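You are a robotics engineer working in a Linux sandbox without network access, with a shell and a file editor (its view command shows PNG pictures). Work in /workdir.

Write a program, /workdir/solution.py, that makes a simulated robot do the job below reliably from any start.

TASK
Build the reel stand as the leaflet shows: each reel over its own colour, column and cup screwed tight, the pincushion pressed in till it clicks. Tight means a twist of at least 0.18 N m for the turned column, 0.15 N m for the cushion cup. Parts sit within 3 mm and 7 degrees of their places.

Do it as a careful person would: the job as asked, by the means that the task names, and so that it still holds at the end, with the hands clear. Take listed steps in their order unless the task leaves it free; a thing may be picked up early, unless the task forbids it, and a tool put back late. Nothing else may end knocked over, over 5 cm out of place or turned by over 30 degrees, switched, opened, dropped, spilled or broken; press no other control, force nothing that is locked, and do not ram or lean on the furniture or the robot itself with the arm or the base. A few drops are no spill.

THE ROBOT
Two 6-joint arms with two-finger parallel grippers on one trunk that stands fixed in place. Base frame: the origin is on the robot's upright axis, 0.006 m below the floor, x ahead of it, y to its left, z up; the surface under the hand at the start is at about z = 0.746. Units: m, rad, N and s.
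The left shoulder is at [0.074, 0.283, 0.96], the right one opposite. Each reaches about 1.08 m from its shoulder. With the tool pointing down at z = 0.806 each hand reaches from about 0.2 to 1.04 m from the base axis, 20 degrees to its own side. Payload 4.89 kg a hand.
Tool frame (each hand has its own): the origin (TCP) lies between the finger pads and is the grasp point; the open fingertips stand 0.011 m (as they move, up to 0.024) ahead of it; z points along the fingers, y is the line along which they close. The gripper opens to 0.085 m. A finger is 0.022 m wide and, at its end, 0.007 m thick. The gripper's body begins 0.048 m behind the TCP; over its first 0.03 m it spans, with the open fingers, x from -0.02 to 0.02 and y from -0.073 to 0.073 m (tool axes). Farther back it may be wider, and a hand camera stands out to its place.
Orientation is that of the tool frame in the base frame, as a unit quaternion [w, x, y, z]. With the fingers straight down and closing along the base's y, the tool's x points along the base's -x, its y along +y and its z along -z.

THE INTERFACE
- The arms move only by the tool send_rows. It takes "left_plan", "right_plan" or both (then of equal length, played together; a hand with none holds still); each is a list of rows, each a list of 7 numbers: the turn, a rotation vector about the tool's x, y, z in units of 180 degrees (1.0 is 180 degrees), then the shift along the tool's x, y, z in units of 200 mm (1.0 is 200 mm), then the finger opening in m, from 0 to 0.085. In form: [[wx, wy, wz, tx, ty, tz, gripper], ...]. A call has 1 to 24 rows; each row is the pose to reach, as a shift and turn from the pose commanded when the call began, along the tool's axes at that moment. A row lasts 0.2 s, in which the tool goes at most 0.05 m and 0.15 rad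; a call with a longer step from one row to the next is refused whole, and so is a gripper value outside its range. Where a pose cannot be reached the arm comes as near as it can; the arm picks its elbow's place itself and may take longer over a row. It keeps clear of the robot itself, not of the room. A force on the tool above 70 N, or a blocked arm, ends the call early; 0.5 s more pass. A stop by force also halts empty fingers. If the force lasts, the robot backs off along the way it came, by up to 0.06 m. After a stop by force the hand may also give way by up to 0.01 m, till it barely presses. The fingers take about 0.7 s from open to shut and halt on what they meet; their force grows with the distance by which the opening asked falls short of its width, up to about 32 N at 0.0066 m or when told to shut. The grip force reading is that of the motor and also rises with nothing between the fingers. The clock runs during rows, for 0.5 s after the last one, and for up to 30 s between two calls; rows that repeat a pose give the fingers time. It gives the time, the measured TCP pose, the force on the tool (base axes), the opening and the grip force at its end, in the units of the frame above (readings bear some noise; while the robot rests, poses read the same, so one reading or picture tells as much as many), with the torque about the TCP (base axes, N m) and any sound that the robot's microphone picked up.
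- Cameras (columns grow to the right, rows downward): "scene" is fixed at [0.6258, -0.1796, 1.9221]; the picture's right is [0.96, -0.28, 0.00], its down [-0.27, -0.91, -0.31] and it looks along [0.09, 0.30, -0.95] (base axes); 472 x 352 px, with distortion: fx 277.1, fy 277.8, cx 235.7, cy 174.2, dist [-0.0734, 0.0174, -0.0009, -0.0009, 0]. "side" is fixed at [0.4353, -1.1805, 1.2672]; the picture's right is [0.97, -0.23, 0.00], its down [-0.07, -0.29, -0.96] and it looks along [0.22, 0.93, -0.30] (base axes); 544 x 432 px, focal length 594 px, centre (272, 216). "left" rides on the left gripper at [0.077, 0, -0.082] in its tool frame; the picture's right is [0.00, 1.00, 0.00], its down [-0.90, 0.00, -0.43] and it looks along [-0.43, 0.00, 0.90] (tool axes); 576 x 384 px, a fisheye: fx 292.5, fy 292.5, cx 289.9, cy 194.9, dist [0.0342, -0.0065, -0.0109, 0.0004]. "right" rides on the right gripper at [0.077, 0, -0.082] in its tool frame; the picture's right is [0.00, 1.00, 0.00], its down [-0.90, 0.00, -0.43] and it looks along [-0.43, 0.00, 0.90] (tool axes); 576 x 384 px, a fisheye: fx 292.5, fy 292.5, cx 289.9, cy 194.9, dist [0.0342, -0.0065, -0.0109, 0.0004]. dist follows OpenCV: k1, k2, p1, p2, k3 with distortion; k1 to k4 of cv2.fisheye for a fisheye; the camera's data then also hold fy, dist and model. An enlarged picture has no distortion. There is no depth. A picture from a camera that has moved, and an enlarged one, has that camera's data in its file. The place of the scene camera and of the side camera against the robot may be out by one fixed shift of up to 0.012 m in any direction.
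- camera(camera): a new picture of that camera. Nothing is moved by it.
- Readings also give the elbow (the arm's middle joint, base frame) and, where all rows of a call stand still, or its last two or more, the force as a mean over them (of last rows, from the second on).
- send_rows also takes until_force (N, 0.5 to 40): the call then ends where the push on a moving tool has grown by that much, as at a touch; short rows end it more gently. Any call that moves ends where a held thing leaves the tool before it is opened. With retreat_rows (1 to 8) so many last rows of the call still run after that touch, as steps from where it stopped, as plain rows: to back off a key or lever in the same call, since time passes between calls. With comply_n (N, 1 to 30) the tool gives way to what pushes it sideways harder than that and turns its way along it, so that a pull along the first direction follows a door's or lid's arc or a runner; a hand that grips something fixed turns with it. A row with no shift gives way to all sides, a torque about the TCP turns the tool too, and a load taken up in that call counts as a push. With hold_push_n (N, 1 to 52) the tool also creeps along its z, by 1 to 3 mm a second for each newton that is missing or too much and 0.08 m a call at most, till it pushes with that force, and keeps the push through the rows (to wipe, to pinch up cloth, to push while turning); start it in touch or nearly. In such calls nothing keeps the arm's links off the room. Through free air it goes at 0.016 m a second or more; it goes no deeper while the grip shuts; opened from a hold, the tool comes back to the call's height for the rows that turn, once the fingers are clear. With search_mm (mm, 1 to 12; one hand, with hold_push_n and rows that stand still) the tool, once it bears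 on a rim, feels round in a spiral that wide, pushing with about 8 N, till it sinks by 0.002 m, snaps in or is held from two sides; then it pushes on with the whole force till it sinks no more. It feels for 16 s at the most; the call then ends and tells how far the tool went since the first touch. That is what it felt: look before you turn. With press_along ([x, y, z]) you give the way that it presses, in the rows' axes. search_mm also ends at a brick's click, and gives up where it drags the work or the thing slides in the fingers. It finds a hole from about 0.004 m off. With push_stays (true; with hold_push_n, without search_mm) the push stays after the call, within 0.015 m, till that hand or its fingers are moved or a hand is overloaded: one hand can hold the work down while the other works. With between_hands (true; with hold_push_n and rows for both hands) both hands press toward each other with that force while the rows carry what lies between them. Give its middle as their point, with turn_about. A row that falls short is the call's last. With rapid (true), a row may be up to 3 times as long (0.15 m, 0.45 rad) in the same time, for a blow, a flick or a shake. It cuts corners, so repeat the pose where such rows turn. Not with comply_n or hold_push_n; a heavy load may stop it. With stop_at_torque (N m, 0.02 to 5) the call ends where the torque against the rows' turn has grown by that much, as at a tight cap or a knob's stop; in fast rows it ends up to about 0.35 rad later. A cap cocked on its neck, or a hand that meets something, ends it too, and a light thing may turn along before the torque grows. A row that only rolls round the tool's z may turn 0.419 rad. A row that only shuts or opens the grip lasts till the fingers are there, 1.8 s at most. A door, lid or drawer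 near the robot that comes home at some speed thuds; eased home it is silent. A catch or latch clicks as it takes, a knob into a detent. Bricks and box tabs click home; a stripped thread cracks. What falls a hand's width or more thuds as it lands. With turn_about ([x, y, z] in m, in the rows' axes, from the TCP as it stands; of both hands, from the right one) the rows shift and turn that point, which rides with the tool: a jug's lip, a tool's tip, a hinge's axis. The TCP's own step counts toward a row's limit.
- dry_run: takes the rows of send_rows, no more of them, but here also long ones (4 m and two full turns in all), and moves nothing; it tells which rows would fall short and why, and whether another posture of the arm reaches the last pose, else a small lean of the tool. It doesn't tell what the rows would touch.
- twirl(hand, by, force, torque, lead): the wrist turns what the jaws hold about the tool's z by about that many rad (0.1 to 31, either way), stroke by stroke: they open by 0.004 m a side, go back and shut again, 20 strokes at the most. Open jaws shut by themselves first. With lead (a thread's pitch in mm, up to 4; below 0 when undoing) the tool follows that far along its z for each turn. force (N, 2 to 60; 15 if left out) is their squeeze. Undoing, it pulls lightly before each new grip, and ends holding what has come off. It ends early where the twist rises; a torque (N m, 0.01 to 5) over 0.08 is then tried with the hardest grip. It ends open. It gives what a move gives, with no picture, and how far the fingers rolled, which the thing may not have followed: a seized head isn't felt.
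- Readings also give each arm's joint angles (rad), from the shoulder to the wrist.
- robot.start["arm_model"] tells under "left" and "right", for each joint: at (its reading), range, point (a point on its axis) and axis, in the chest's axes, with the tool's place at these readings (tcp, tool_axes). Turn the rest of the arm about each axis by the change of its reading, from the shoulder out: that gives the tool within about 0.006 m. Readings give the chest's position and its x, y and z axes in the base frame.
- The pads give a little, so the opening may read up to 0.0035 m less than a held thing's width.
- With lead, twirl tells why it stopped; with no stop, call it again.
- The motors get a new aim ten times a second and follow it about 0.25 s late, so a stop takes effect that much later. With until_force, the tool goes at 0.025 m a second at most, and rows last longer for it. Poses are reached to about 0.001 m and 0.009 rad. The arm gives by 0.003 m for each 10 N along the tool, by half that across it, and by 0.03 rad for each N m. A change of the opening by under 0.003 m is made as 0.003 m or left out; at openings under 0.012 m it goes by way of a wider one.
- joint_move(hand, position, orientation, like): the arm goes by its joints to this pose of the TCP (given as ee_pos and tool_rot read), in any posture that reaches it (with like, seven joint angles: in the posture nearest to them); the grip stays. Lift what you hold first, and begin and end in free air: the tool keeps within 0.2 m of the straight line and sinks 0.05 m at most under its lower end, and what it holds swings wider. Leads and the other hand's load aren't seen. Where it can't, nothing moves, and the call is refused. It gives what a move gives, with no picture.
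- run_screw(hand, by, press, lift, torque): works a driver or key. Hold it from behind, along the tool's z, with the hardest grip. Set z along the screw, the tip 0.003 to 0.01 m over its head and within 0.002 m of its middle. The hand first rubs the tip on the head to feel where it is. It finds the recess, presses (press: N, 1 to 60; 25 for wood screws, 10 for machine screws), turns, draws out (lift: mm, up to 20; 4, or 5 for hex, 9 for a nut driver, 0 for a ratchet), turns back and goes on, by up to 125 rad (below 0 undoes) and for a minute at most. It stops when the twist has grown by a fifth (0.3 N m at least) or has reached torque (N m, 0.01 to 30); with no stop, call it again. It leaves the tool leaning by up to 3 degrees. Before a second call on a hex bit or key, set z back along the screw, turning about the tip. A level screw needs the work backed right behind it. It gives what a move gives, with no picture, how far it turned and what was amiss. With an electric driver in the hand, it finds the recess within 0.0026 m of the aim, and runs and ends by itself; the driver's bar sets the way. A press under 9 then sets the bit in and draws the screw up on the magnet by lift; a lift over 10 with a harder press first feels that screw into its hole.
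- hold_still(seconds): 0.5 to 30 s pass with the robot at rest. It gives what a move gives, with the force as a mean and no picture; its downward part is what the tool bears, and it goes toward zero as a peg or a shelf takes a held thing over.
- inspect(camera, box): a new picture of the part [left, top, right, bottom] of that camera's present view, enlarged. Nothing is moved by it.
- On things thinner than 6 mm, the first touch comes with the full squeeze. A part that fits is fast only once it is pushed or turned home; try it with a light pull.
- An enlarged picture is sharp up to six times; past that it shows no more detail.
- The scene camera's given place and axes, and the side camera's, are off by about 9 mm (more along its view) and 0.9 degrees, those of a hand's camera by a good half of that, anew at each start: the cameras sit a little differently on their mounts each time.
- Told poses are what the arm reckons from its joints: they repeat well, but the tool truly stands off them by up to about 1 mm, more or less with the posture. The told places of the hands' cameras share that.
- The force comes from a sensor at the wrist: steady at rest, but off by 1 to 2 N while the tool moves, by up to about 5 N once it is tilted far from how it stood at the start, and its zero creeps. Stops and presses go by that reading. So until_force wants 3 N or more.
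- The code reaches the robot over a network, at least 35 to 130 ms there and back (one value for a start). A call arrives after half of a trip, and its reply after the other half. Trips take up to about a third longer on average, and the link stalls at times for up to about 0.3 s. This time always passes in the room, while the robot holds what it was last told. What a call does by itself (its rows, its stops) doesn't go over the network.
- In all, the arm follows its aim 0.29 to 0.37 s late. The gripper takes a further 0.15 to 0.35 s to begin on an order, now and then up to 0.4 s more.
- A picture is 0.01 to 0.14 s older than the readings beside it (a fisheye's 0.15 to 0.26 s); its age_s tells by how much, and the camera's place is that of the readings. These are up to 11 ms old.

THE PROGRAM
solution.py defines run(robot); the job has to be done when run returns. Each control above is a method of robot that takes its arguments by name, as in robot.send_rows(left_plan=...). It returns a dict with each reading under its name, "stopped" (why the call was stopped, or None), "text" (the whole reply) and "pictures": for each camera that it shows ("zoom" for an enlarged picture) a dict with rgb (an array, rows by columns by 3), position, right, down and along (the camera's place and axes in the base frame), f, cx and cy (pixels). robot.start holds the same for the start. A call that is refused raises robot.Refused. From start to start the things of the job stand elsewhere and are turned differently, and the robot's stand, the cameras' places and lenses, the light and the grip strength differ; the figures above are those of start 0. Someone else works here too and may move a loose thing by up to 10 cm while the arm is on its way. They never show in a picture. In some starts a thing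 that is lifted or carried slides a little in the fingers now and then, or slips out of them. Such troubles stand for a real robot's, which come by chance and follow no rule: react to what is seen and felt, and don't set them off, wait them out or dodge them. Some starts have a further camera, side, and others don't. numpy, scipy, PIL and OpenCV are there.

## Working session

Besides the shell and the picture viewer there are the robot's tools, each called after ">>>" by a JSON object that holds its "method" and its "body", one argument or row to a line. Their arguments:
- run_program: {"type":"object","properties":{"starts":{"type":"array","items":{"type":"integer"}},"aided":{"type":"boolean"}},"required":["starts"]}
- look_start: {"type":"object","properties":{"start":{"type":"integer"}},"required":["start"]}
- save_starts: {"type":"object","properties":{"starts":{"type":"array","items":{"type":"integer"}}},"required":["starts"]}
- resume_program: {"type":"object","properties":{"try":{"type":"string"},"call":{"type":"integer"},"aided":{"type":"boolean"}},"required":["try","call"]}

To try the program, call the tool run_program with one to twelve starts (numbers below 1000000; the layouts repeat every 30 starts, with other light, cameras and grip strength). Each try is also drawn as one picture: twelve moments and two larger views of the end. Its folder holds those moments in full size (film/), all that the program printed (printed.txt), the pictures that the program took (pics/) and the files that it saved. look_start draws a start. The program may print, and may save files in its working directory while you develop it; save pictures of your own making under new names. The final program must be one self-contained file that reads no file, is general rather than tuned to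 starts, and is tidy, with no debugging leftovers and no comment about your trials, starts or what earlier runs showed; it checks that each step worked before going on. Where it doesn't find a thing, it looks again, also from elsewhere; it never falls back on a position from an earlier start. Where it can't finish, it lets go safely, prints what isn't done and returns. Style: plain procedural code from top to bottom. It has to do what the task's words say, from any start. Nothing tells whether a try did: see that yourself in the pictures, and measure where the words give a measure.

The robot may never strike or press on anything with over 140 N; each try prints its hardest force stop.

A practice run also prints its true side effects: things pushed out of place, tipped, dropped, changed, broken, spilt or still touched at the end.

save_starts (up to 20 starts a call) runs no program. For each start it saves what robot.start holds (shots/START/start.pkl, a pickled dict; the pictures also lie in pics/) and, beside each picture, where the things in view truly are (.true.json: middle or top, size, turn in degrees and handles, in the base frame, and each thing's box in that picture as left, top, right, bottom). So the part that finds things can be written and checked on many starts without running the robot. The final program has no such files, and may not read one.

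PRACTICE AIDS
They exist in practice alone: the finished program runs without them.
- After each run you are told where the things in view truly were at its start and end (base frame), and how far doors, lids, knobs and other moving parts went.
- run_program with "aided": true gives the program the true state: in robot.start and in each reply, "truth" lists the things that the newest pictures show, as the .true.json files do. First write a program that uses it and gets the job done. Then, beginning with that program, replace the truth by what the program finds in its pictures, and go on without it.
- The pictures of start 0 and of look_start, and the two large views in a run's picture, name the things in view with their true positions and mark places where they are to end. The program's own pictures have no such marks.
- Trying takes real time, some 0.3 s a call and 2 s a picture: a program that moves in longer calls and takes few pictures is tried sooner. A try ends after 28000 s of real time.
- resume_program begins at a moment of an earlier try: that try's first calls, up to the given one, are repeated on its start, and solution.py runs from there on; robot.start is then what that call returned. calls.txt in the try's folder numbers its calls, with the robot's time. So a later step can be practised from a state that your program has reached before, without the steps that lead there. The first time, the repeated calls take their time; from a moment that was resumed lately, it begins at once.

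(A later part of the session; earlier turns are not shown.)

```bash
cd /workdir && cat dev/p2_pictures.py dev/p3_fit.py
```

```text
# ---------------------------------------------------------------- pictures

def make_view(picture, hand=None):
    axes = np.c_[picture["right"], picture["down"], picture["along"]]
    view = dict(picture, hand=hand, blurred={},
                told=frame(Rotation.from_matrix(axes).as_matrix(), np.array(picture["position"])))
    if hand:
        view.update(tool=tool_pose(hand), opening=float(read(hand, "opening")))
    return view


def camera_pose(view):
    return view["told"] @ state["camera_error"].get(view["hand"], np.eye(4))


def eye_of(view):
    return camera_pose(view)[:3, 3]


def project(view, points):
    local = to_local(camera_pose(view), points)
    flat = local[..., :2] / np.maximum(local[..., 2:], 0.001)
    if view.get("dist") is not None:
        k, r = view["dist"], np.linalg.norm(flat, axis=-1, keepdims=True) + 1e-9
        if view["model"] == "fisheye":
            flat = flat * np.arctan(r) / r * np.polyval([*k[::-1], 1], np.arctan(r) ** 2)
        else:
            flat = flat * np.polyval([k[4], k[1], k[0], 1], np.minimum(r, 1.3) ** 2)
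    return flat * [view["f"], view.get("fy", view["f"])] + [view["cx"], view["cy"]]


def sample(view, points, blur=1.0):
    """The picture's colours at a 2-D array of points; NaN outside the picture."""
    if blur not in view["blurred"]:
        view["blurred"][blur] = cv2.GaussianBlur(view["rgb"].astype("f4"), (0, 0), blur)
    pixels = np.clip(project(view, points), -9, 9999).astype("f4")
    return cv2.remap(view["blurred"][blur], pixels, None, cv2.INTER_LINEAR, borderValue=(np.nan,) * 3)


def in_sight(view, points, screens):
    """Which points lie in the picture and behind neither the fingers nor the screening parts."""
    pixels, eye = project(view, points), eye_of(view)
    shown = ((pixels > 4) & (pixels < np.array(view["rgb"].shape[1::-1]) - 5)).all(1)
    half, tip = view["opening"] / 2 - 0.0005, fingertip(view["opening"]) + 0.001
    local, local_eye = to_local(view["tool"], points), to_local(view["tool"], eye)
    for box in (((-0.012, half, tip - 0.04), (0.012, half + 0.016, tip)),
                ((-0.02, half - 0.001, -0.06), (0.02, half + 0.035, tip - 0.037)),
                ((-0.02, 0, -0.08), (0.02, 0.07, -0.044))):
        for mirror in ((1, 1, 1), (1, -1, 1)):
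            shown &= ~box_hides(box, local * mirror, local_eye * mirror)
    for name, pose in screens.items():
        offset = np.cross(middle(name, pose) - points, unit(eye - points))
        near = shown & (dot(offset, offset) < shape_of(name)["size"] ** 2)
        if near.any():
            shown[near] = ~part_hides(name, pose, points[near], eye)
    return shown


def enlarge(hand, target, radius):
    """A list with an enlarged view of the ball round the target, from where the hand is now."""
    lens = dict(state["lens"][hand])
    lens["told"] = tool_pose(hand) @ np.linalg.inv(lens["tool"]) @ lens["told"]
    facing = tip_over(UP, unit(target - eye_of(lens)))
    pixels = project(lens, target + radius * directions(90, 12) @ facing.T)
    size = np.array(lens["rgb"].shape[1::-1])
    low = np.clip(pixels.min(0), 0, size - 40)
    box = np.r_[low, np.clip(pixels.max(0), low + 40, size)].astype(int).tolist()
    picture = command("inspect", camera=hand, box=box)["pictures"].get("zoom")
    return [make_view(picture, hand)] if picture else []


def effort(hand, poses):
    """Roughly the seconds that the hand needs to get to each pose."""
    now = tool_pose(hand)
    roll = arm_layout(hand, np.concatenate([now[None], poses]))[1]
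    swing = np.radians(angle_between(poses[:, :3, 2], now[:3, 2]))
    return (np.linalg.norm(poses[:, :3, 3] - now[:3, 3], axis=1) / 0.3
            + np.hypot(swing, roll[1:] - roll[0]) / 0.7 + 4 * (hand != state["working"]))


def look(target, radius, distance, hands=tuple(SIDE), slant=25, earlier=(), ignore=(), roll=0):
    """Takes a hand camera to a free place that sees the target at about this slant from the
    vertical, from another direction than the earlier views, and gives a list with its view."""
    toward_eye = np.vstack([directions(tilt, count) for tilt, count in
                            ((0, 1), (12, 6), (24, 12), (36, 12), (48, 12), (60, 12))])
    sight_lines = target + toward_eye[:, None] * np.linspace(0.03, distance, 12)[:, None]
    hidden = sphere_clearance(np.dstack([sight_lines, np.zeros(sight_lines.shape[:2])]), ignore) < 0.012
    price = abs(angle_between(toward_eye, UP) - slant) / 6 + 12 * hidden
    for view in earlier:
        price += np.maximum(42 - angle_between(toward_eye, unit(eye_of(view) - target)), 0) / 2
    rotations = tip_over(UP, -toward_eye)[:, None] @ spins(12) @ tip_over(CLEAR_VIEW, UP)
    choices = []
    for hand in hands:
        lens, spheres = state["lens"][hand], hand_spheres(state["opening"][hand])
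        origins = target + distance * toward_eye[:, None] - rotations @ to_local(lens["tool"], eye_of(lens))
        poses = frame(rotations, origins).reshape(-1, 4, 4)
        cost = (np.repeat(price, 12) + effort(hand, poses) + strain(hand, poses)
                + (4 if roll else 0.6) * abs(arm_layout(hand, poses)[1] - roll)
                + 1000 * (headroom(poses, spheres) < 0))
        best = np.argsort(cost)[:150]
        usable = (clearance(hand, poses[best], spheres) > 0.02) & (cost[best] < 1000)
        choices += [(cost[i], hand, poses[i]) for i in best[usable]]
    for _, hand, pose in sorted(choices, key=lambda choice: choice[0])[:12]:
        before = state["reading"]
        if travel(hand, pose):
            return enlarge(hand, target, radius)
        if state["reading"] is not before and state["reading"]["stopped"]:
            break
    return []


def look_twice(target, radius, distance, hands, ignore):
    """Two views of the target from different sides, or none."""
    views = []
    for slant in (38, 22, 30, 30):
        views += look(target, radius, distance, hands, slant, views, ignore)
        if len(views) == 2:
            return views
    return []


def find_board(views, height, cell):
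    """The pose of the bright board in a plan view laid together from the views."""
    half = int(1.1 / cell)
    steps = np.arange(-half, half + 1) * cell
    plane = np.dstack([*np.meshgrid(steps + 0.7, steps), np.full((len(steps),) * 2, height)])
    plan = np.fmax.reduce([np.log(sample(view, plane, 0.5)[..., 1:].mean(2) + 10) for view in views])
    wide, long = (round(size / cell) for size in BOARD[1][:2])
    best = (-1, None)
    for angle in np.arange(-60, 60.1, 1.0):
        warp = cv2.getRotationMatrix2D((half, half), angle, 1)
        turned = cv2.warpAffine(plan, warp, plan.shape, borderValue=np.nan)
        score = 0
        for axis, size, window, weight in ((1, wide, (1, 2 * long), 0.32), (0, long, (2 * wide, 1), 0.18)):
            step = np.nan_to_num(np.tanh(6 * (np.roll(turned, -2, axis) - np.roll(turned, 2, axis))))
            step = cv2.blur(step, window)
            score = score + weight * (np.roll(step, size, axis) - np.roll(step, -size, axis))
        _, peak, _, place = cv2.minMaxLoc(cv2.blur(score, (3, 3)))
        if peak > best[0]:
            x, y = (cv2.invertAffineTransform(warp) @ [*place, 1] - half) * cell
            best = (peak, frame(turn(np.radians(angle) * UP), np.array([x + 0.7, y, height])))
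    return best[1]


def grid(xs, ys, height=0.0):
    return np.array([(x, y, height) for x in xs for y in ys])


def survey(slant=24):
    """Wide views of the whole board and the table round it, and the places to search in them."""
    targets = [(0.11 * side * (-1) ** row - 0.01, y, 0)
               for row, y in enumerate(np.linspace(0.43, -0.43, 5)) for side in (-1, 1)]
    views = []
    for target in to_base(state["board"], np.array(targets)):
        views += look(target, 0.17, 0.42, slant=slant)
    return views, to_base(state["board"], grid(np.linspace(-0.2, 0.2, 6), np.linspace(-0.55, 0.55, 15), 0.015))


# ---------------------------------------------------------------- fitting a part to pictures

def edge_offsets(view, points, tangents, spread):
    """For each edge point: the direction across the edge, how far that way the picture has an
    edge, and how clear and near that edge is, from 0 to 1."""
    sight = points - eye_of(view)
    across = unit(np.cross(sight, tangents))
    along = unit(np.cross(across, sight))
    pixel = np.median(np.linalg.norm(sight, axis=1)) / view["f"]
    spread = max(spread, 1.2 * pixel)
    blur = float(np.clip(round(spread / pixel / 4), 1, 4))
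    step = 0.6 * blur * pixel
    reach = int(2.5 * spread / step) + 3
    steps = np.arange(-reach, reach + 1) * step
    lines = points[:, None] + steps[:, None] * across[:, None]
    strips = [sample(view, lines + k * step * along[:, None], blur) for k in (-3, -1, 1, 3)]
    colours = np.mean(strips, axis=0)
    contrast = np.linalg.norm(colours[:, 2:] - colours[:, :-2], axis=2)
    before, here, after = contrast[:, :-2], contrast[:, 1:-1], contrast[:, 2:]
    peak = (here > before) & (here > after)
    offsets = steps[2:-2] + np.where(peak, step / 2 * (before - after) / (before - 2 * here + after - 1e-6), 0)
    faint = (4 + 0.03 * colours[:, 2:-2].mean(2)) / (here + 0.1)
    askew = np.linalg.norm(strips[2] - strips[1], axis=2)[:, 2:-2] / (here + 0.1)
    weights = np.where(peak, np.exp(-5 * askew ** 2 - 0.5 * (offsets / spread) ** 2) / (1 + faint ** 2), 0)
    return across, dot(weights ** 2, offsets) / (dot(weights, weights) + 1e-9), weights.max(1)


def others_than(*names):
    return {name: pose for name, pose in state["things"].items() if name not in names}


def visible_edges(parts, view):
    """Points and tangents of these parts' edges that nothing hides in the view."""
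    edges = []
    for name, pose in parts.items():
        points, tangents = part_edges(name, pose, eye_of(view))
        screens = state["things"] | parts
        del screens[name]
        edges.append(np.hstack([points, tangents])[in_sight(view, points, screens)])
    return np.hsplit(np.vstack(edges), 2)


def fit(name, pose, views, leeway, reach=0, spread=3 * MM, axes=np.eye(3), with_mount=False, riders=()):
    """Turns and shifts a pose till the edges of the part, and of the parts riding on it, lie on the
    pictured ones. The part as a whole is at first sought within the reach, then its edges within
    the spread. The leeway is the expected error about and along the axes. With the mount, the camera's
    place on the hand is fitted too. Gives the pose and the share of the edges found in each view."""
    hand, centre = views[0]["hand"], middle(name, pose)
    body = {rider: np.linalg.inv(state["things"][name]) @ state["things"][rider] for rider in riders}
    body[name] = np.eye(4)
    mount = state["camera_error"][hand]
    mount_leeway = np.repeat([0.01, 0.005], 3) * (1 if with_mount else 1e-4)
    stiffness = np.r_[leeway, mount_leeway, np.full(3 * len(views), 0.3 * MM)] ** -2.0
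    change = np.zeros(len(stiffness))
    for i, view in enumerate(views if reach else ()):
        sight, offset = match(name, view, centre, reach, pose[None, :3, 2])[1][0], eye_of(view) - centre
        change[12 + 3 * i:15 + 3 * i] = offset - sight * dot(offset, sight)
    for spread in np.r_[np.geomspace(spread, 0.3 * MM, int(4 + spread / MM)), 0.3 * MM]:
        fitted = pose_about(name, turn(axes @ change[:3]) @ pose[:3, :3], centre + axes @ change[3:6])
        if with_mount:
            state["camera_error"][hand] = mount @ frame(turn(change[6:9]), change[9:12])
        system, pull, found = np.diag(stiffness), -stiffness * change, np.zeros(len(views))
        for i, view in enumerate(views):
            own, camera = slice(12 + 3 * i, 15 + 3 * i), camera_pose(view)
            parts = {part: shifted(fitted, change[own]) @ body[part] for part in body}
            points, tangents = visible_edges(parts, view)
            if len(points) < 10:
                continue
            across, offsets, weights = edge_offsets(view, points, tangents, spread)
            slopes = np.zeros((len(points), len(change)))
            slopes[:, :3] = np.cross(points - middle(name, fitted), across) @ axes
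            slopes[:, 3:6] = across @ axes
            slopes[:, 6:9] = np.cross(camera[:3, 3] - points, across) @ camera[:3, :3]
            slopes[:, 9:12] = -across @ camera[:3, :3]
            slopes[:, own] = across
            weighted = slopes.T * (weights / (0.5 * MM + spread)) ** 2
            system, pull, found[i] = system + weighted @ slopes, pull + weighted @ offsets, weights.mean()
        change += np.linalg.solve(system, pull)
    return fitted, found
```

```bash
cd /workdir && cat dev/p4_search.py dev/p5_handling.py
```

```text
# ---------------------------------------------------------------- searching pictures for a part

# Hue and its spread in degrees, the least saturation, and how well a white glare suits.
TINTS = {"b": (42, 20, 0.5, 0.6), "w": (18, 15, 0.4, 0.2), "v": (310, 42, 0.25, 0), "c": (42, 28, 0.1, 1),
         "blue": (220, 24, 0.3, 0), "green": (128, 36, 0.25, 0), "yellow": (48, 19, 0.45, 0.6),
         "red": (3, 13, 0.35, 0), "mustard": (52, 18, 0.6, 0), "olive": (110, 45, 0.3, 0),
         "blue spot": (218, 35, 0.15, 0), "green spot": (130, 40, 0.15, 0),
         "yellow spot": (56, 22, 0.12, 0), "red spot": (351, 21, 0.15, 0)}


def colour_match(material, colours):
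    """From 0 to 1, how well each colour of a 2-D array suits the material."""
    hue, saturation, value = cv2.split(cv2.cvtColor(np.nan_to_num(colours), cv2.COLOR_RGB2HSV))
    pale = np.clip((0.5 - saturation) / 0.2, 0, 1)
    if material == "i":
        return pale * np.clip((180 - value) / 50, 0, 1) * (value > 0)
    tint, spread, least, glare = TINTS[material]
    suits = np.exp(-(((hue - tint + 180) % 360 - 180) / spread) ** 4) * np.clip(2 * saturation / least - 1, 0, 1)
    return np.maximum(suits, glare * pale * np.clip((value - 170) / 30, 0, 1))


def facing_skin(name, pose, eye):
    """Surface points that show from the eye, their materials, and how much their colour tells:
    little where it is cream, or faces upward and may glare."""
    shape = shape_of(name)
    points, normals = to_base(pose, shape["skin"][:, :3]), shape["skin"][:, 3:] @ pose[:3, :3].T
    shown = (dot(normals, unit(eye - points)) > 0.3) & ~part_hides(name, pose, points, eye)
    materials = np.where(shape["materials"] == "t", name.split()[0], shape["materials"])
    telling = np.where(materials == "c", 0.2, 1) * np.where(normals[:, 2] > 0.9, 0.25, 1)
    return points[shown], materials[shown], telling[shown]


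@functools.cache
def template(name, angle, distance):
    """The part's edges and skin as complex numbers in mm, seen at this angle to its axis."""
    pose, eye = pose_about(name, turn([0, np.radians(angle), 0]), np.zeros(3)), distance * UP

    def flat(points):
        return (points[:, 0] + 1j * points[:, 1]) / (1 - points[:, 2] / eye[2]) / MM

    points, tangents = part_edges(name, pose, eye)
    skin, materials, _ = facing_skin(name, pose, eye)
    some, few = (np.linspace(0, len(these) - 1, count).astype(int) for these, count in ((points, 90), (skin, 30)))
    return flat(points[some]), (flat(points + MM * tangents) - flat(points))[some], flat(skin[few]), materials[few]


def match(name, view, place, reach, axes, taken=()):
    """Slides the part's template over the picture round a place, for each direction of its axis,
    but not onto the taken points. Gives the scores and the lines of sight to the part's middle."""
    eye, shape = eye_of(view), shape_of(name)
    plane, distance = tip_over(UP, unit(eye - place)), np.linalg.norm(eye - place)
    rough_distance = 1 / np.clip(round(1 / distance), 1, int(0.7 / shape["size"]))
    size = int(rough_distance * np.tan(np.arcsin(shape["size"] / rough_distance)) / MM) + 2
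    reach = int(reach / MM)
    steps = np.arange(-size - reach, size + reach + 1) * MM
    blur = max(round(0.5 * MM * view["f"] / distance), 0.7)
    patch = sample(view, place + np.dstack(np.meshgrid(steps, steps)) @ plane[:, :2].T, blur)
    down, right = np.nan_to_num(np.gradient(patch, axis=(0, 1)))
    edges = cv2.GaussianBlur(np.dstack([dot(down, down) - dot(right, right), -2 * dot(down, right)]), (0, 0), 0.6)
    strength = np.linalg.norm(edges, axis=2) + 1e-6
    clear = strength / (strength + (3 + 0.03 * np.nan_to_num(patch).mean(2)) ** 2)
    layers = np.array([cv2.dilate(clear * np.maximum(edges @ way[:2].astype("f4") / strength, 0) ** 2, None)
                       for way in directions(90, 12)])
    materials = sorted({name.split()[0] if material == "t" else material for material in shape["materials"]})
    layers = [*np.maximum(layers - 0.5 * np.roll(layers, 6, 0), 0), *(colour_match(m, patch) for m in materials)]
    windows = sliding_window_view((np.array(layers) * 255).astype("u1"), (2 * reach + 1,) * 2, (1, 2))

    def mean_under(layer, points):
        points = np.round(points) + size * (1 + 1j)
        return windows[layer, points.imag.astype(int), points.real.astype(int)].sum(0, "u2") / (255 * len(points))

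    scores, shifts, vacant = [], [], np.ones(windows.shape[-2:])
    for x, y, z in (np.reshape(taken, (-1, 3)) - place) @ plane:
        cv2.circle(vacant, [round(v / (1 - z / distance) / MM) + reach for v in (x, y)], 8, 0, -1)
    for x, y, z in axes @ plane:
        angle = 5 * round(np.degrees(np.arctan2(np.hypot(x, y), z)) / 5)
        points, tangents, skin, skin_materials = template(name, angle, rough_distance)
        turned = np.exp(1j * np.arctan2(y, x))
        outline = mean_under(np.round(np.angle(tangents * turned) * 12 / np.pi).astype(int) % 12, points * turned)
        colour = mean_under(12 + np.searchsorted(materials, skin_materials), skin * turned)
        _, score, _, peak = cv2.minMaxLoc(vacant * outline * (0.2 + 0.8 * colour))
        scores.append(score)
        shifts.append(peak)
    return np.array(scores), unit(place + (np.array(shifts) - reach) * MM @ plane[:, :2].T - eye)


def likeness(name, pose, views, edges_found):
    """From 0 to 1, how much the pictures look like the part at this pose, by edges and colours."""
    scores, weights, by_colour = [], [], 0.3 if name in state["built"] else 0.8
    for view, found in zip(views, edges_found):
        skin, materials, telling = facing_skin(name, pose, eye_of(view))
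        shown, colours = in_sight(view, skin, others_than(name)), sample(view, skin[None])
        suits = sum(colour_match(m, colours)[0] * (materials == m) for m in set(materials))
        suiting = dot(suits, shown * telling) / max(dot(shown, telling), 1)
        scores.append(found * (1 - by_colour + by_colour * suiting))
        weights.append(shown.mean() ** 2)
    return dot(np.array(scores), weights) / max(sum(weights), 0.3)


def resting_axes(name, tilts):
    size = shape_of(name)["size"]
    return np.vstack([directions(tilt, 1 + int(1100 * size * np.sin(np.radians(tilt))))
                      for tilt in tilts or RESTING_TILTS[kind_of(name)]])


def spot_scores(pose, views):
    """How well each of the tier's four spots (rows) suits each colour (columns)."""
    rings, scores = to_base(pose, SPOTS[:, None] + 14 * MM * directions(90, 12)), np.zeros((4, 4))
    for view, (i, colour) in itertools.product(views, enumerate(COLOURS)):
        scores[:, i] += colour_match(colour + " spot", sample(view, rings)).mean(1)
    return scores


def sightings(name, views, places, reach, tilts):
    """Resting poses at which the part's template suits one of the pictures, the best first."""
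    axes, guesses = resting_axes(name, tilts), []
    taken = [middle(*other) for other in others_than(name).items()]
    for place in places:
        for view in showing(views, place)[:2]:
            scores, sights = match(name, view, place, reach, axes, taken)
            best = {np.argmax(scores * (axes[:, 2] == level)) for level in set(axes[:, 2])}
            guesses += [(scores[i], axes[i], eye_of(view), sights[i], place) for i in best]
    for _, axis, eye, sight, centre in sorted(guesses, key=lambda guess: -guess[0]):
        for _ in range(3):
            pose = pose_about(name, tip_over(UP, axis), eye + sight * (centre[2] - eye[2]) / sight[2])
            centre = middle(name, resting(name, pose))
        line = centre + np.outer(np.linspace(-0.02, 0.02, 21), sight)
        line = line[line[:, 2] > min(ground_height(name, centre[None])[0] + 3 * MM, centre[2])]
        if all(part_distance(*other, line).min() > 2 * MM for other in others_than(name).items()):
            yield pose


def showing(views, point):
    """The views that show the point, those with it near their middle first."""
    return sorted((view for view in views if in_sight(view, point[None], {})[0]),
                  key=lambda view: np.linalg.norm(project(view, point) - np.array(view["rgb"].shape[1::-1]) / 2))


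def refit(name, pose, views, leeway=LOOSE, reach=0):
    """The likeness and the pose that a fit to the views gives, starting from this pose."""
    seeing = showing(views, middle(name, pose))[:3]
    if not seeing:
        return 0.0, pose
    pose, edges_found = fit(name, pose, seeing, leeway, reach)
    return likeness(name, pose, seeing, edges_found), pose


def best_of(results):
    return max(results, key=lambda result: result[0], default=(0.0, None))


def search(name, views, places, reach, tilts=None):
    """What looks like the loose part near these places: pairs of likeness and pose, the best first."""
    found, distinct = [], []
    twins = [middle(other, pose) for other, pose in others_than(name).items() if kind_of(other) == kind_of(name)]
    for count, pose in enumerate(sightings(name, views, places, reach, tilts)):
        if count >= (12 if best_of(found)[0] > 0.42 else 40):
            break
        if name == "tier":
            seeing = showing(views, middle(name, pose))[:3]
            pose = max(pose @ frame(spins(120)[:30]), key=lambda turned: spot_scores(turned, seeing).max(0).sum())
        for slide in (0, 0.02):
            score, fitted = refit(name, pose, views, reach=slide)
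            sunk = max(resting(name, fitted)[2, 3] - fitted[2, 3], 0)
            if all(np.linalg.norm(middle(name, fitted) - twin) > 5 * MM for twin in twins):
                found.append((score / (1 + (sunk / (0.05 if name == "foot" else 0.015)) ** 4), fitted))
    for score, pose in sorted(found, key=lambda result: -result[0]):
        if all(np.linalg.norm((middle(name, pose) - middle(name, other))[:2]) > 0.025 for _, other in distinct):
            distinct.append((score, pose))
    return distinct


# ---------------------------------------------------------------- planning how to move a part

@functools.cache
def grips(kind):
    """Tool poses in the part's frame with a pad on either side of it, the plain one from above
    first, and their costs. Slanted grips turn a lying part upright; shallow ones fit tight places."""
    width, height, bite = GRIPS[kind]
    holds = [(height, 0, bite, 0), (height, 0, 3, 4), (height, 5, 3, 8), (height, -5, 3, 8),
             (height, 8, 2, 20), (height, -8, 2, 20)]
    holds += [(spare, aside, 2 if aside else 3, 25) for spare, aside in SPARE_GRIPS.get(kind, ())]
    poses, costs = [], []
    for pitch, (height, aside, depth, cost) in itertools.product(sorted(range(-140, 141, 10), key=abs), holds):
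        rotation = turn([0, np.radians(pitch), 0]) @ DOWN
        origin = height * UP + rotation @ [aside, 0, depth - fingertip(width * MM) / MM]
        poses.append(frame(rotation, origin * MM))
        costs.append(cost + abs(pitch) / 10)
    spheres = placed_spheres(np.array(poses), hand_spheres((width + 4) * MM))
    fitting = (part_distance(kind, np.eye(4), spheres[..., :3]) - spheres[..., 3]).min(1) > MM
    return np.array(poses)[fitting], np.array(costs)[fitting]


def pinch_risk(tools, width):
    """From 0 to 1 for each tool pose, how much cloth lies where the fingers would shut."""
    corner = np.array([0.011, width / 2 + 0.004, fingertip(width)])
    gaps = box_distance((-corner, corner), to_base(np.linalg.inv(tools), state["cloth"]))
    return np.tanh(np.exp(-np.maximum(gaps, 0) / (3 * MM)).sum(1) / 15)


def grip_costs(hand, name, pose, grip_poses, rise):
    """For each grip on the part at this pose: the cost, infinite where the hand can't come, rise
    and go, and the tool's pose at the best turn about the part's axis."""
    axis, width, count = pose[:3, 2], GRIPS[kind_of(name)][0] * MM, 24 if tilt_of(pose) < 45 else 48
    turned = tip_over(UP, axis) @ turn(np.arctan2(axis[1], axis[0]) * UP) @ spins(count)
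    tools = (frame(turned, pose[:3, 3]) @ grip_poses[:, None]).reshape(-1, 4, 4)
    lean = angle_between(tools[:, :3, 2], -UP)
    cost = np.where(lean < 66, (lean / 25) ** 2, np.inf) + abs(arm_layout(hand, tools)[1]) + strain(hand, tools)
    for wider, back, up in ((0, 0, 0), (0.5, 0, 0), (0.5, 0.008, 0), (0.5, 0.025, 0), (0.5, 0.05, 0),
                            (0, 0, rise / 2 + 0.008), (0, 0, rise + 0.02)):
        left = np.isfinite(cost)
        if left.any():
            free = clearance(hand, shifted(tools[left], up * UP - back * tools[left, :3, 2]),
                             hand_spheres(width + wider * FINGER_ROOM), [name]) / MM
            cost[left] += np.interp(free, (-0.7, 0.7, 2, 4, 8, 15), (60, 10, 5, 2.5, 1, 0), left=np.inf)
    left = np.isfinite(cost)
    cost[left] += 150 * pinch_risk(tools[left], width)
    best = cost.reshape(-1, count).argmin(1) + count * np.arange(len(grip_poses))
    return cost[best], tools[best]


def plan_move(name, hands, goals):
    """The cheapest way to take the part to one of the goals, each a (cost, pose, entry height)."""
    starts = [state["things"][name]]
    if kind_of(name) in SAME_BOTH_WAYS_UP:
        starts.append(pose_about(name, starts[0][:3, :3] @ DOWN, middle(name, starts[0])))
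    grip_poses, own_costs = grips(kind_of(name))
    picks = [(hand, start, *grip_costs(hand, name, start, grip_poses, 0.02)) for hand in hands for start in starts]
    plan, least = None, np.inf
    for goal, (hand, start, costs, tools) in itertools.product(goals, picks):
        costs = costs + own_costs + goal[0] + 4 * (hand != state["working"])
        hopeful = np.flatnonzero(costs < least - 1)
        if len(hopeful):
            totals = costs[hopeful] + grip_costs(hand, name, goal[1], grip_poses[hopeful], goal[2])[0]
            if totals.min() < least:
                least = totals.min()
                plan = {"hand": hand, "start": start, "tool": tools[hopeful[totals.argmin()]], "goal": goal}
    return plan


def reach_shortfalls(spots, height):
    """For each hand and spot, how far the upright hand falls short of easy reach at this height."""
    poses = frame(DOWN, spots + height * UP)
    return np.array([np.maximum(0.03 - arm_layout(hand, poses)[3], 0) for hand in SIDE])


def elbow_room(name, spots):
    """The level distance from each spot to the pin block and the other parts."""
    discs = [(to_base(state["board"], BLOCK_HOLES.mean(0)), 0.05)]
    discs += [(middle(*other), shape_of(other[0])["size"]) for other in others_than(name).items()]
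    return np.min([np.linalg.norm((spots - centre)[:, :2], axis=1) - radius for centre, radius in discs], axis=0)


def among_clothes(name, pose):
    return to_local(state["board"], middle(name, pose))[0] > BOARD[1][0]


def spare_places(name, start, cost=0):
    """Goals at which the part can be set down to be taken anew: upright if possible, else with its
    top toward the robot. From among the clothes the way is short, in case a fold is caught too."""
    board, goals = state["board"], []
    spots = to_base(board, grid(np.linspace(-0.09, 0.09, 7), np.linspace(-0.36, 0.36, 25)))
    free = elbow_room(name, spots) - shape_of(name)["size"]
    from_stand = np.linalg.norm(spots - state["things"].get("foot", board)[:3, 3], axis=1)
    costs = (300 * np.maximum(0.06 - free, 0) + 1000 * (free < 0.012) + 100 * reach_shortfalls(spots, 0.08).sum(0)
             + 5 * from_stand + 300 * np.maximum(0.17 - from_stand, 0))
    if among_clothes(name, start):
        costs += 600 * np.linalg.norm(spots - middle(name, start), axis=1)
    for i, tilt in itertools.product(np.argsort(costs)[[0, 1, 3, 7, 15]], SET_DOWN_TILTS.get(kind_of(name), [0])):
        for axis in directions(tilt, 8 if tilt else 1):
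            pose = resting(name, pose_about(name, tip_over(UP, axis), spots[i]))
            goals.append((cost + costs[i] - costs.min() + 0.7 * tilt + 18 * axis[0], pose, 0))
    for hole in to_base(board, BLOCK_HOLES) if kind_of(name) == "pin" else ():
        if all(part_distance(*other, hole + 0.02 * UP) > 0.01 for other in others_than(name).items()):
            goals.append((cost + 20, frame(origin=hole), SEATS["pin"][2] * MM))
    return sorted(goals, key=lambda goal: goal[0])


def stand_sites():
    """Goals for the foot: wholly on the board, within reach and with room round it. There are
    none if it stands well enough as it is."""
    board, foot = state["board"], state["things"]["foot"]
    sites = to_base(board, grid(np.linspace(-0.075, 0.075, 11), np.linspace(-0.3, 0.3, 41)))
    spots = np.vstack([foot[:3, 3], sites])
    shortfalls = reach_shortfalls(spots, 0.26)
    costs = (1000 * shortfalls.min(0) + 60 * shortfalls.max(0) + 10 * np.linalg.norm(spots - spots[0], axis=1)
             + 400 * np.maximum(0.12 - elbow_room("foot", spots), 0))
    on_board = box_distance(BOARD, to_local(board, spots[0] + 0.04 * directions(90, 12))).max() < 3 * MM
    if on_board and tilt_of(foot) < 2 and costs[0] < costs.min() + 8:
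        return []
    return [(costs[i], frame(origin=spots[i]), 0) for i in 1 + np.argsort(costs[1:])[:20:4]]


# ---------------------------------------------------------------- moving a part

def holding(hand, name):
    width = GRIPS[kind_of(name)][0] * MM
    return 0.45 * width < read(hand, "opening") < width + 8 * MM


def measure_hold(hand):
    """Sees how the part lies between the fingers, as it may slide and swivel there. Tells whether
    it is still held."""
    command("hold_still", seconds=0.5)
    name, hold = state["held"][hand]
    tool, results = tool_pose(hand), []
    before, downhill = tool @ hold, unit(-tool[2, :3] * [1, 0, 1])
    views = enlarge(hand, middle(name, before), shape_of(name)["size"] + 0.014) if holding(hand, name) else []
    if not views:
        return False
    for swivel, (slide, reach) in itertools.product((0, -0.2, 0.2, -0.5, 0.5),
                                                    ((0, 0), (0.006, 0), (0.012, 0), (0, 0.014))):
        pose = tool @ frame(turn([0, swivel, 0]), slide * downhill) @ hold
        pose = fit(name, pose, views, IN_HAND, reach, axes=tool[:3, :3])[0]
        pose, found = fit(name, pose, views, IN_HAND, axes=tool[:3, :3])
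        moved = np.linalg.norm(middle(name, pose) - middle(name, before)) / MM
        swivelled = angle_between(pose[:3, 2], before[:3, 2])
        results.append((found[0] - 0.04 * bool(results) - 0.003 * (moved + swivelled), pose))
        if results[0][0] > 0.6:
            break
    score, pose = best_of(results)
    if score > 0.22:
        state["held"][hand] = (name, np.linalg.inv(tool) @ pose)
    return True


def withdraw(hand, shift):
    goal = shifted(tool_pose(hand), shift)
    if go_straight(hand, goal, 0.015):
        go_straight(hand, goal, 0.005, until_force=15)


def open_round(hand, name, tool):
    """Opens the fingers just clear of the part, as far as the room at this tool pose allows."""
    width = GRIPS[kind_of(name)][0] * MM
    way = shifted(tool, -np.outer((0, 0.008, 0.025, 0.05), tool[:3, 2]))
    tight = clearance(hand, way, hand_spheres(width + FINGER_ROOM), [name]).min() < MM
    set_fingers(hand, width + FINGER_ROOM / (2 if tight or among_clothes(name, state["things"][name]) else 1))


def let_go(hand, name):
    if hand in state["held"]:
        state["things"][name] = tool_pose(hand) @ state["held"].pop(hand)[1]
    open_round(hand, name, tool_pose(hand))
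    withdraw(hand, -0.05 * tool_pose(hand)[:3, 2])


def reach_round(hand, name, tool):
    """Brings the open fingers round the part, if a last look shows that it is still there."""
    pose, way_back = state["things"][name], -0.05 * tool[:3, 2]
    open_round(hand, name, tool)
    if travel(hand, shifted(tool, way_back)):
        views = enlarge(hand, middle(name, pose), shape_of(name)["size"] + 0.015)
        seen, found = fit(name, pose, views, SNUG) if views else (pose, [0])
        if found[0] < 0.22 or np.linalg.norm(middle(name, seen) - middle(name, pose)) > 4 * MM:
            return False
        go_straight(hand, tool, 0.005, until_force=7)
        if not state["reading"]["stopped"] and arrived(hand, tool, 2 * MM):
            return True
        withdraw(hand, tool[:3, 3] + way_back - tool_pose(hand)[:3, 3])
    state["failures"].append(tool)
    return False


def pick_up(name, plan):
    hand = plan["hand"]
    if not reach_round(hand, name, plan["tool"]):
        return False
    set_fingers(hand, 0)
    if not holding(hand, name):
        state["failures"].append(plan["tool"])
        let_go(hand, name)
        return False
    del state["things"][name]
    state["held"][hand] = (name, np.linalg.inv(tool_pose(hand)) @ plan["start"])
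    go_straight(hand, shifted(tool_pose(hand), 0.02 * UP), 0.008)
    return True


def feel_in(hand, name, seat, entry):
    """Lowers the held part toward the tool's seated pose till it rests. Where it stands on the rim
    of its place, spots along the pads are tried, as the camera judges that direction worst."""
    along_pads, downward = unit(np.cross(seat[:3, 1], UP)), (-seat[2, :3]).tolist()

    def stuck_above(height):
        return entry and holding(hand, name) and height < (tool_pose(hand) - seat)[2, 3] < entry + 4.5 * MM

    for miss in (0, 2, -2, 4, -4, 0):
        aim = shifted(seat, miss * MM * along_pads)
        go_straight(hand, shifted(aim, (entry + 0.006) * UP))
        go_straight(hand, shifted(aim, -0.008 * UP), 0.0025, until_force=6)
        if not stuck_above(0.6 * entry):
            break
    for feeling in ({}, {"search_mm": 5}):
        if stuck_above(5 * MM):
            send(hand, [tool_pose(hand)] * 18, hold_push_n=9, press_along=downward, **feeling)


def lower(hand, goal, entry):
    """Carries the held part over the goal and lowers it till it rests. Tells whether it went down
    as far as it should; if not, it is raised again."""
    if not measure_hold(hand):
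        return False
    name, hold = state["held"][hand]
    costs, tools = grip_costs(hand, name, goal, np.linalg.inv(hold)[None], entry)
    if np.isinf(costs[0]) or not travel(hand, shifted(tools[0], (entry + 0.015) * UP)) or not measure_hold(hand):
        return False
    hold = state["held"][hand][1]
    now = tool_pose(hand) @ hold
    seat = frame(tip_over(now[:3, 2], goal[:3, 2]) @ now[:3, :3], goal[:3, 3]) @ np.linalg.inv(hold)
    feel_in(hand, name, seat, entry)
    height = (tool_pose(hand) - seat)[2, 3]
    if -6 * MM < height < max(0.6 * entry, 5 * MM):
        return holding(hand, name)
    withdraw(hand, (entry + 0.015 - height) * UP)
    return False


def move_part(name, plan):
    """Carries out a plan; where the part won't go to its goal, it is set down elsewhere.
    Tells whether it got to the goal."""
    hand = plan["hand"]
    if not pick_up(name, plan):
        return False
    placed = any(lower(hand, *plan["goal"][1:]) for _ in range(2))
    if not placed and holding(hand, name):
        grip = np.linalg.inv(state["held"][hand][1])[None]
        goals = (goal for goal in spare_places(name, plan["start"])
                 if np.isfinite(grip_costs(hand, name, goal[1], grip, goal[2])[0]))
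        goals = [*itertools.islice(goals, 3), (0, plan["start"], 0)]
        if not any(lower(hand, *goal[1:]) for goal in goals) and holding(hand, name):
            go_straight(hand, shifted(tool_pose(hand), -0.3 * UP), 0.005, until_force=7)
    let_go(hand, name)
    return placed
```

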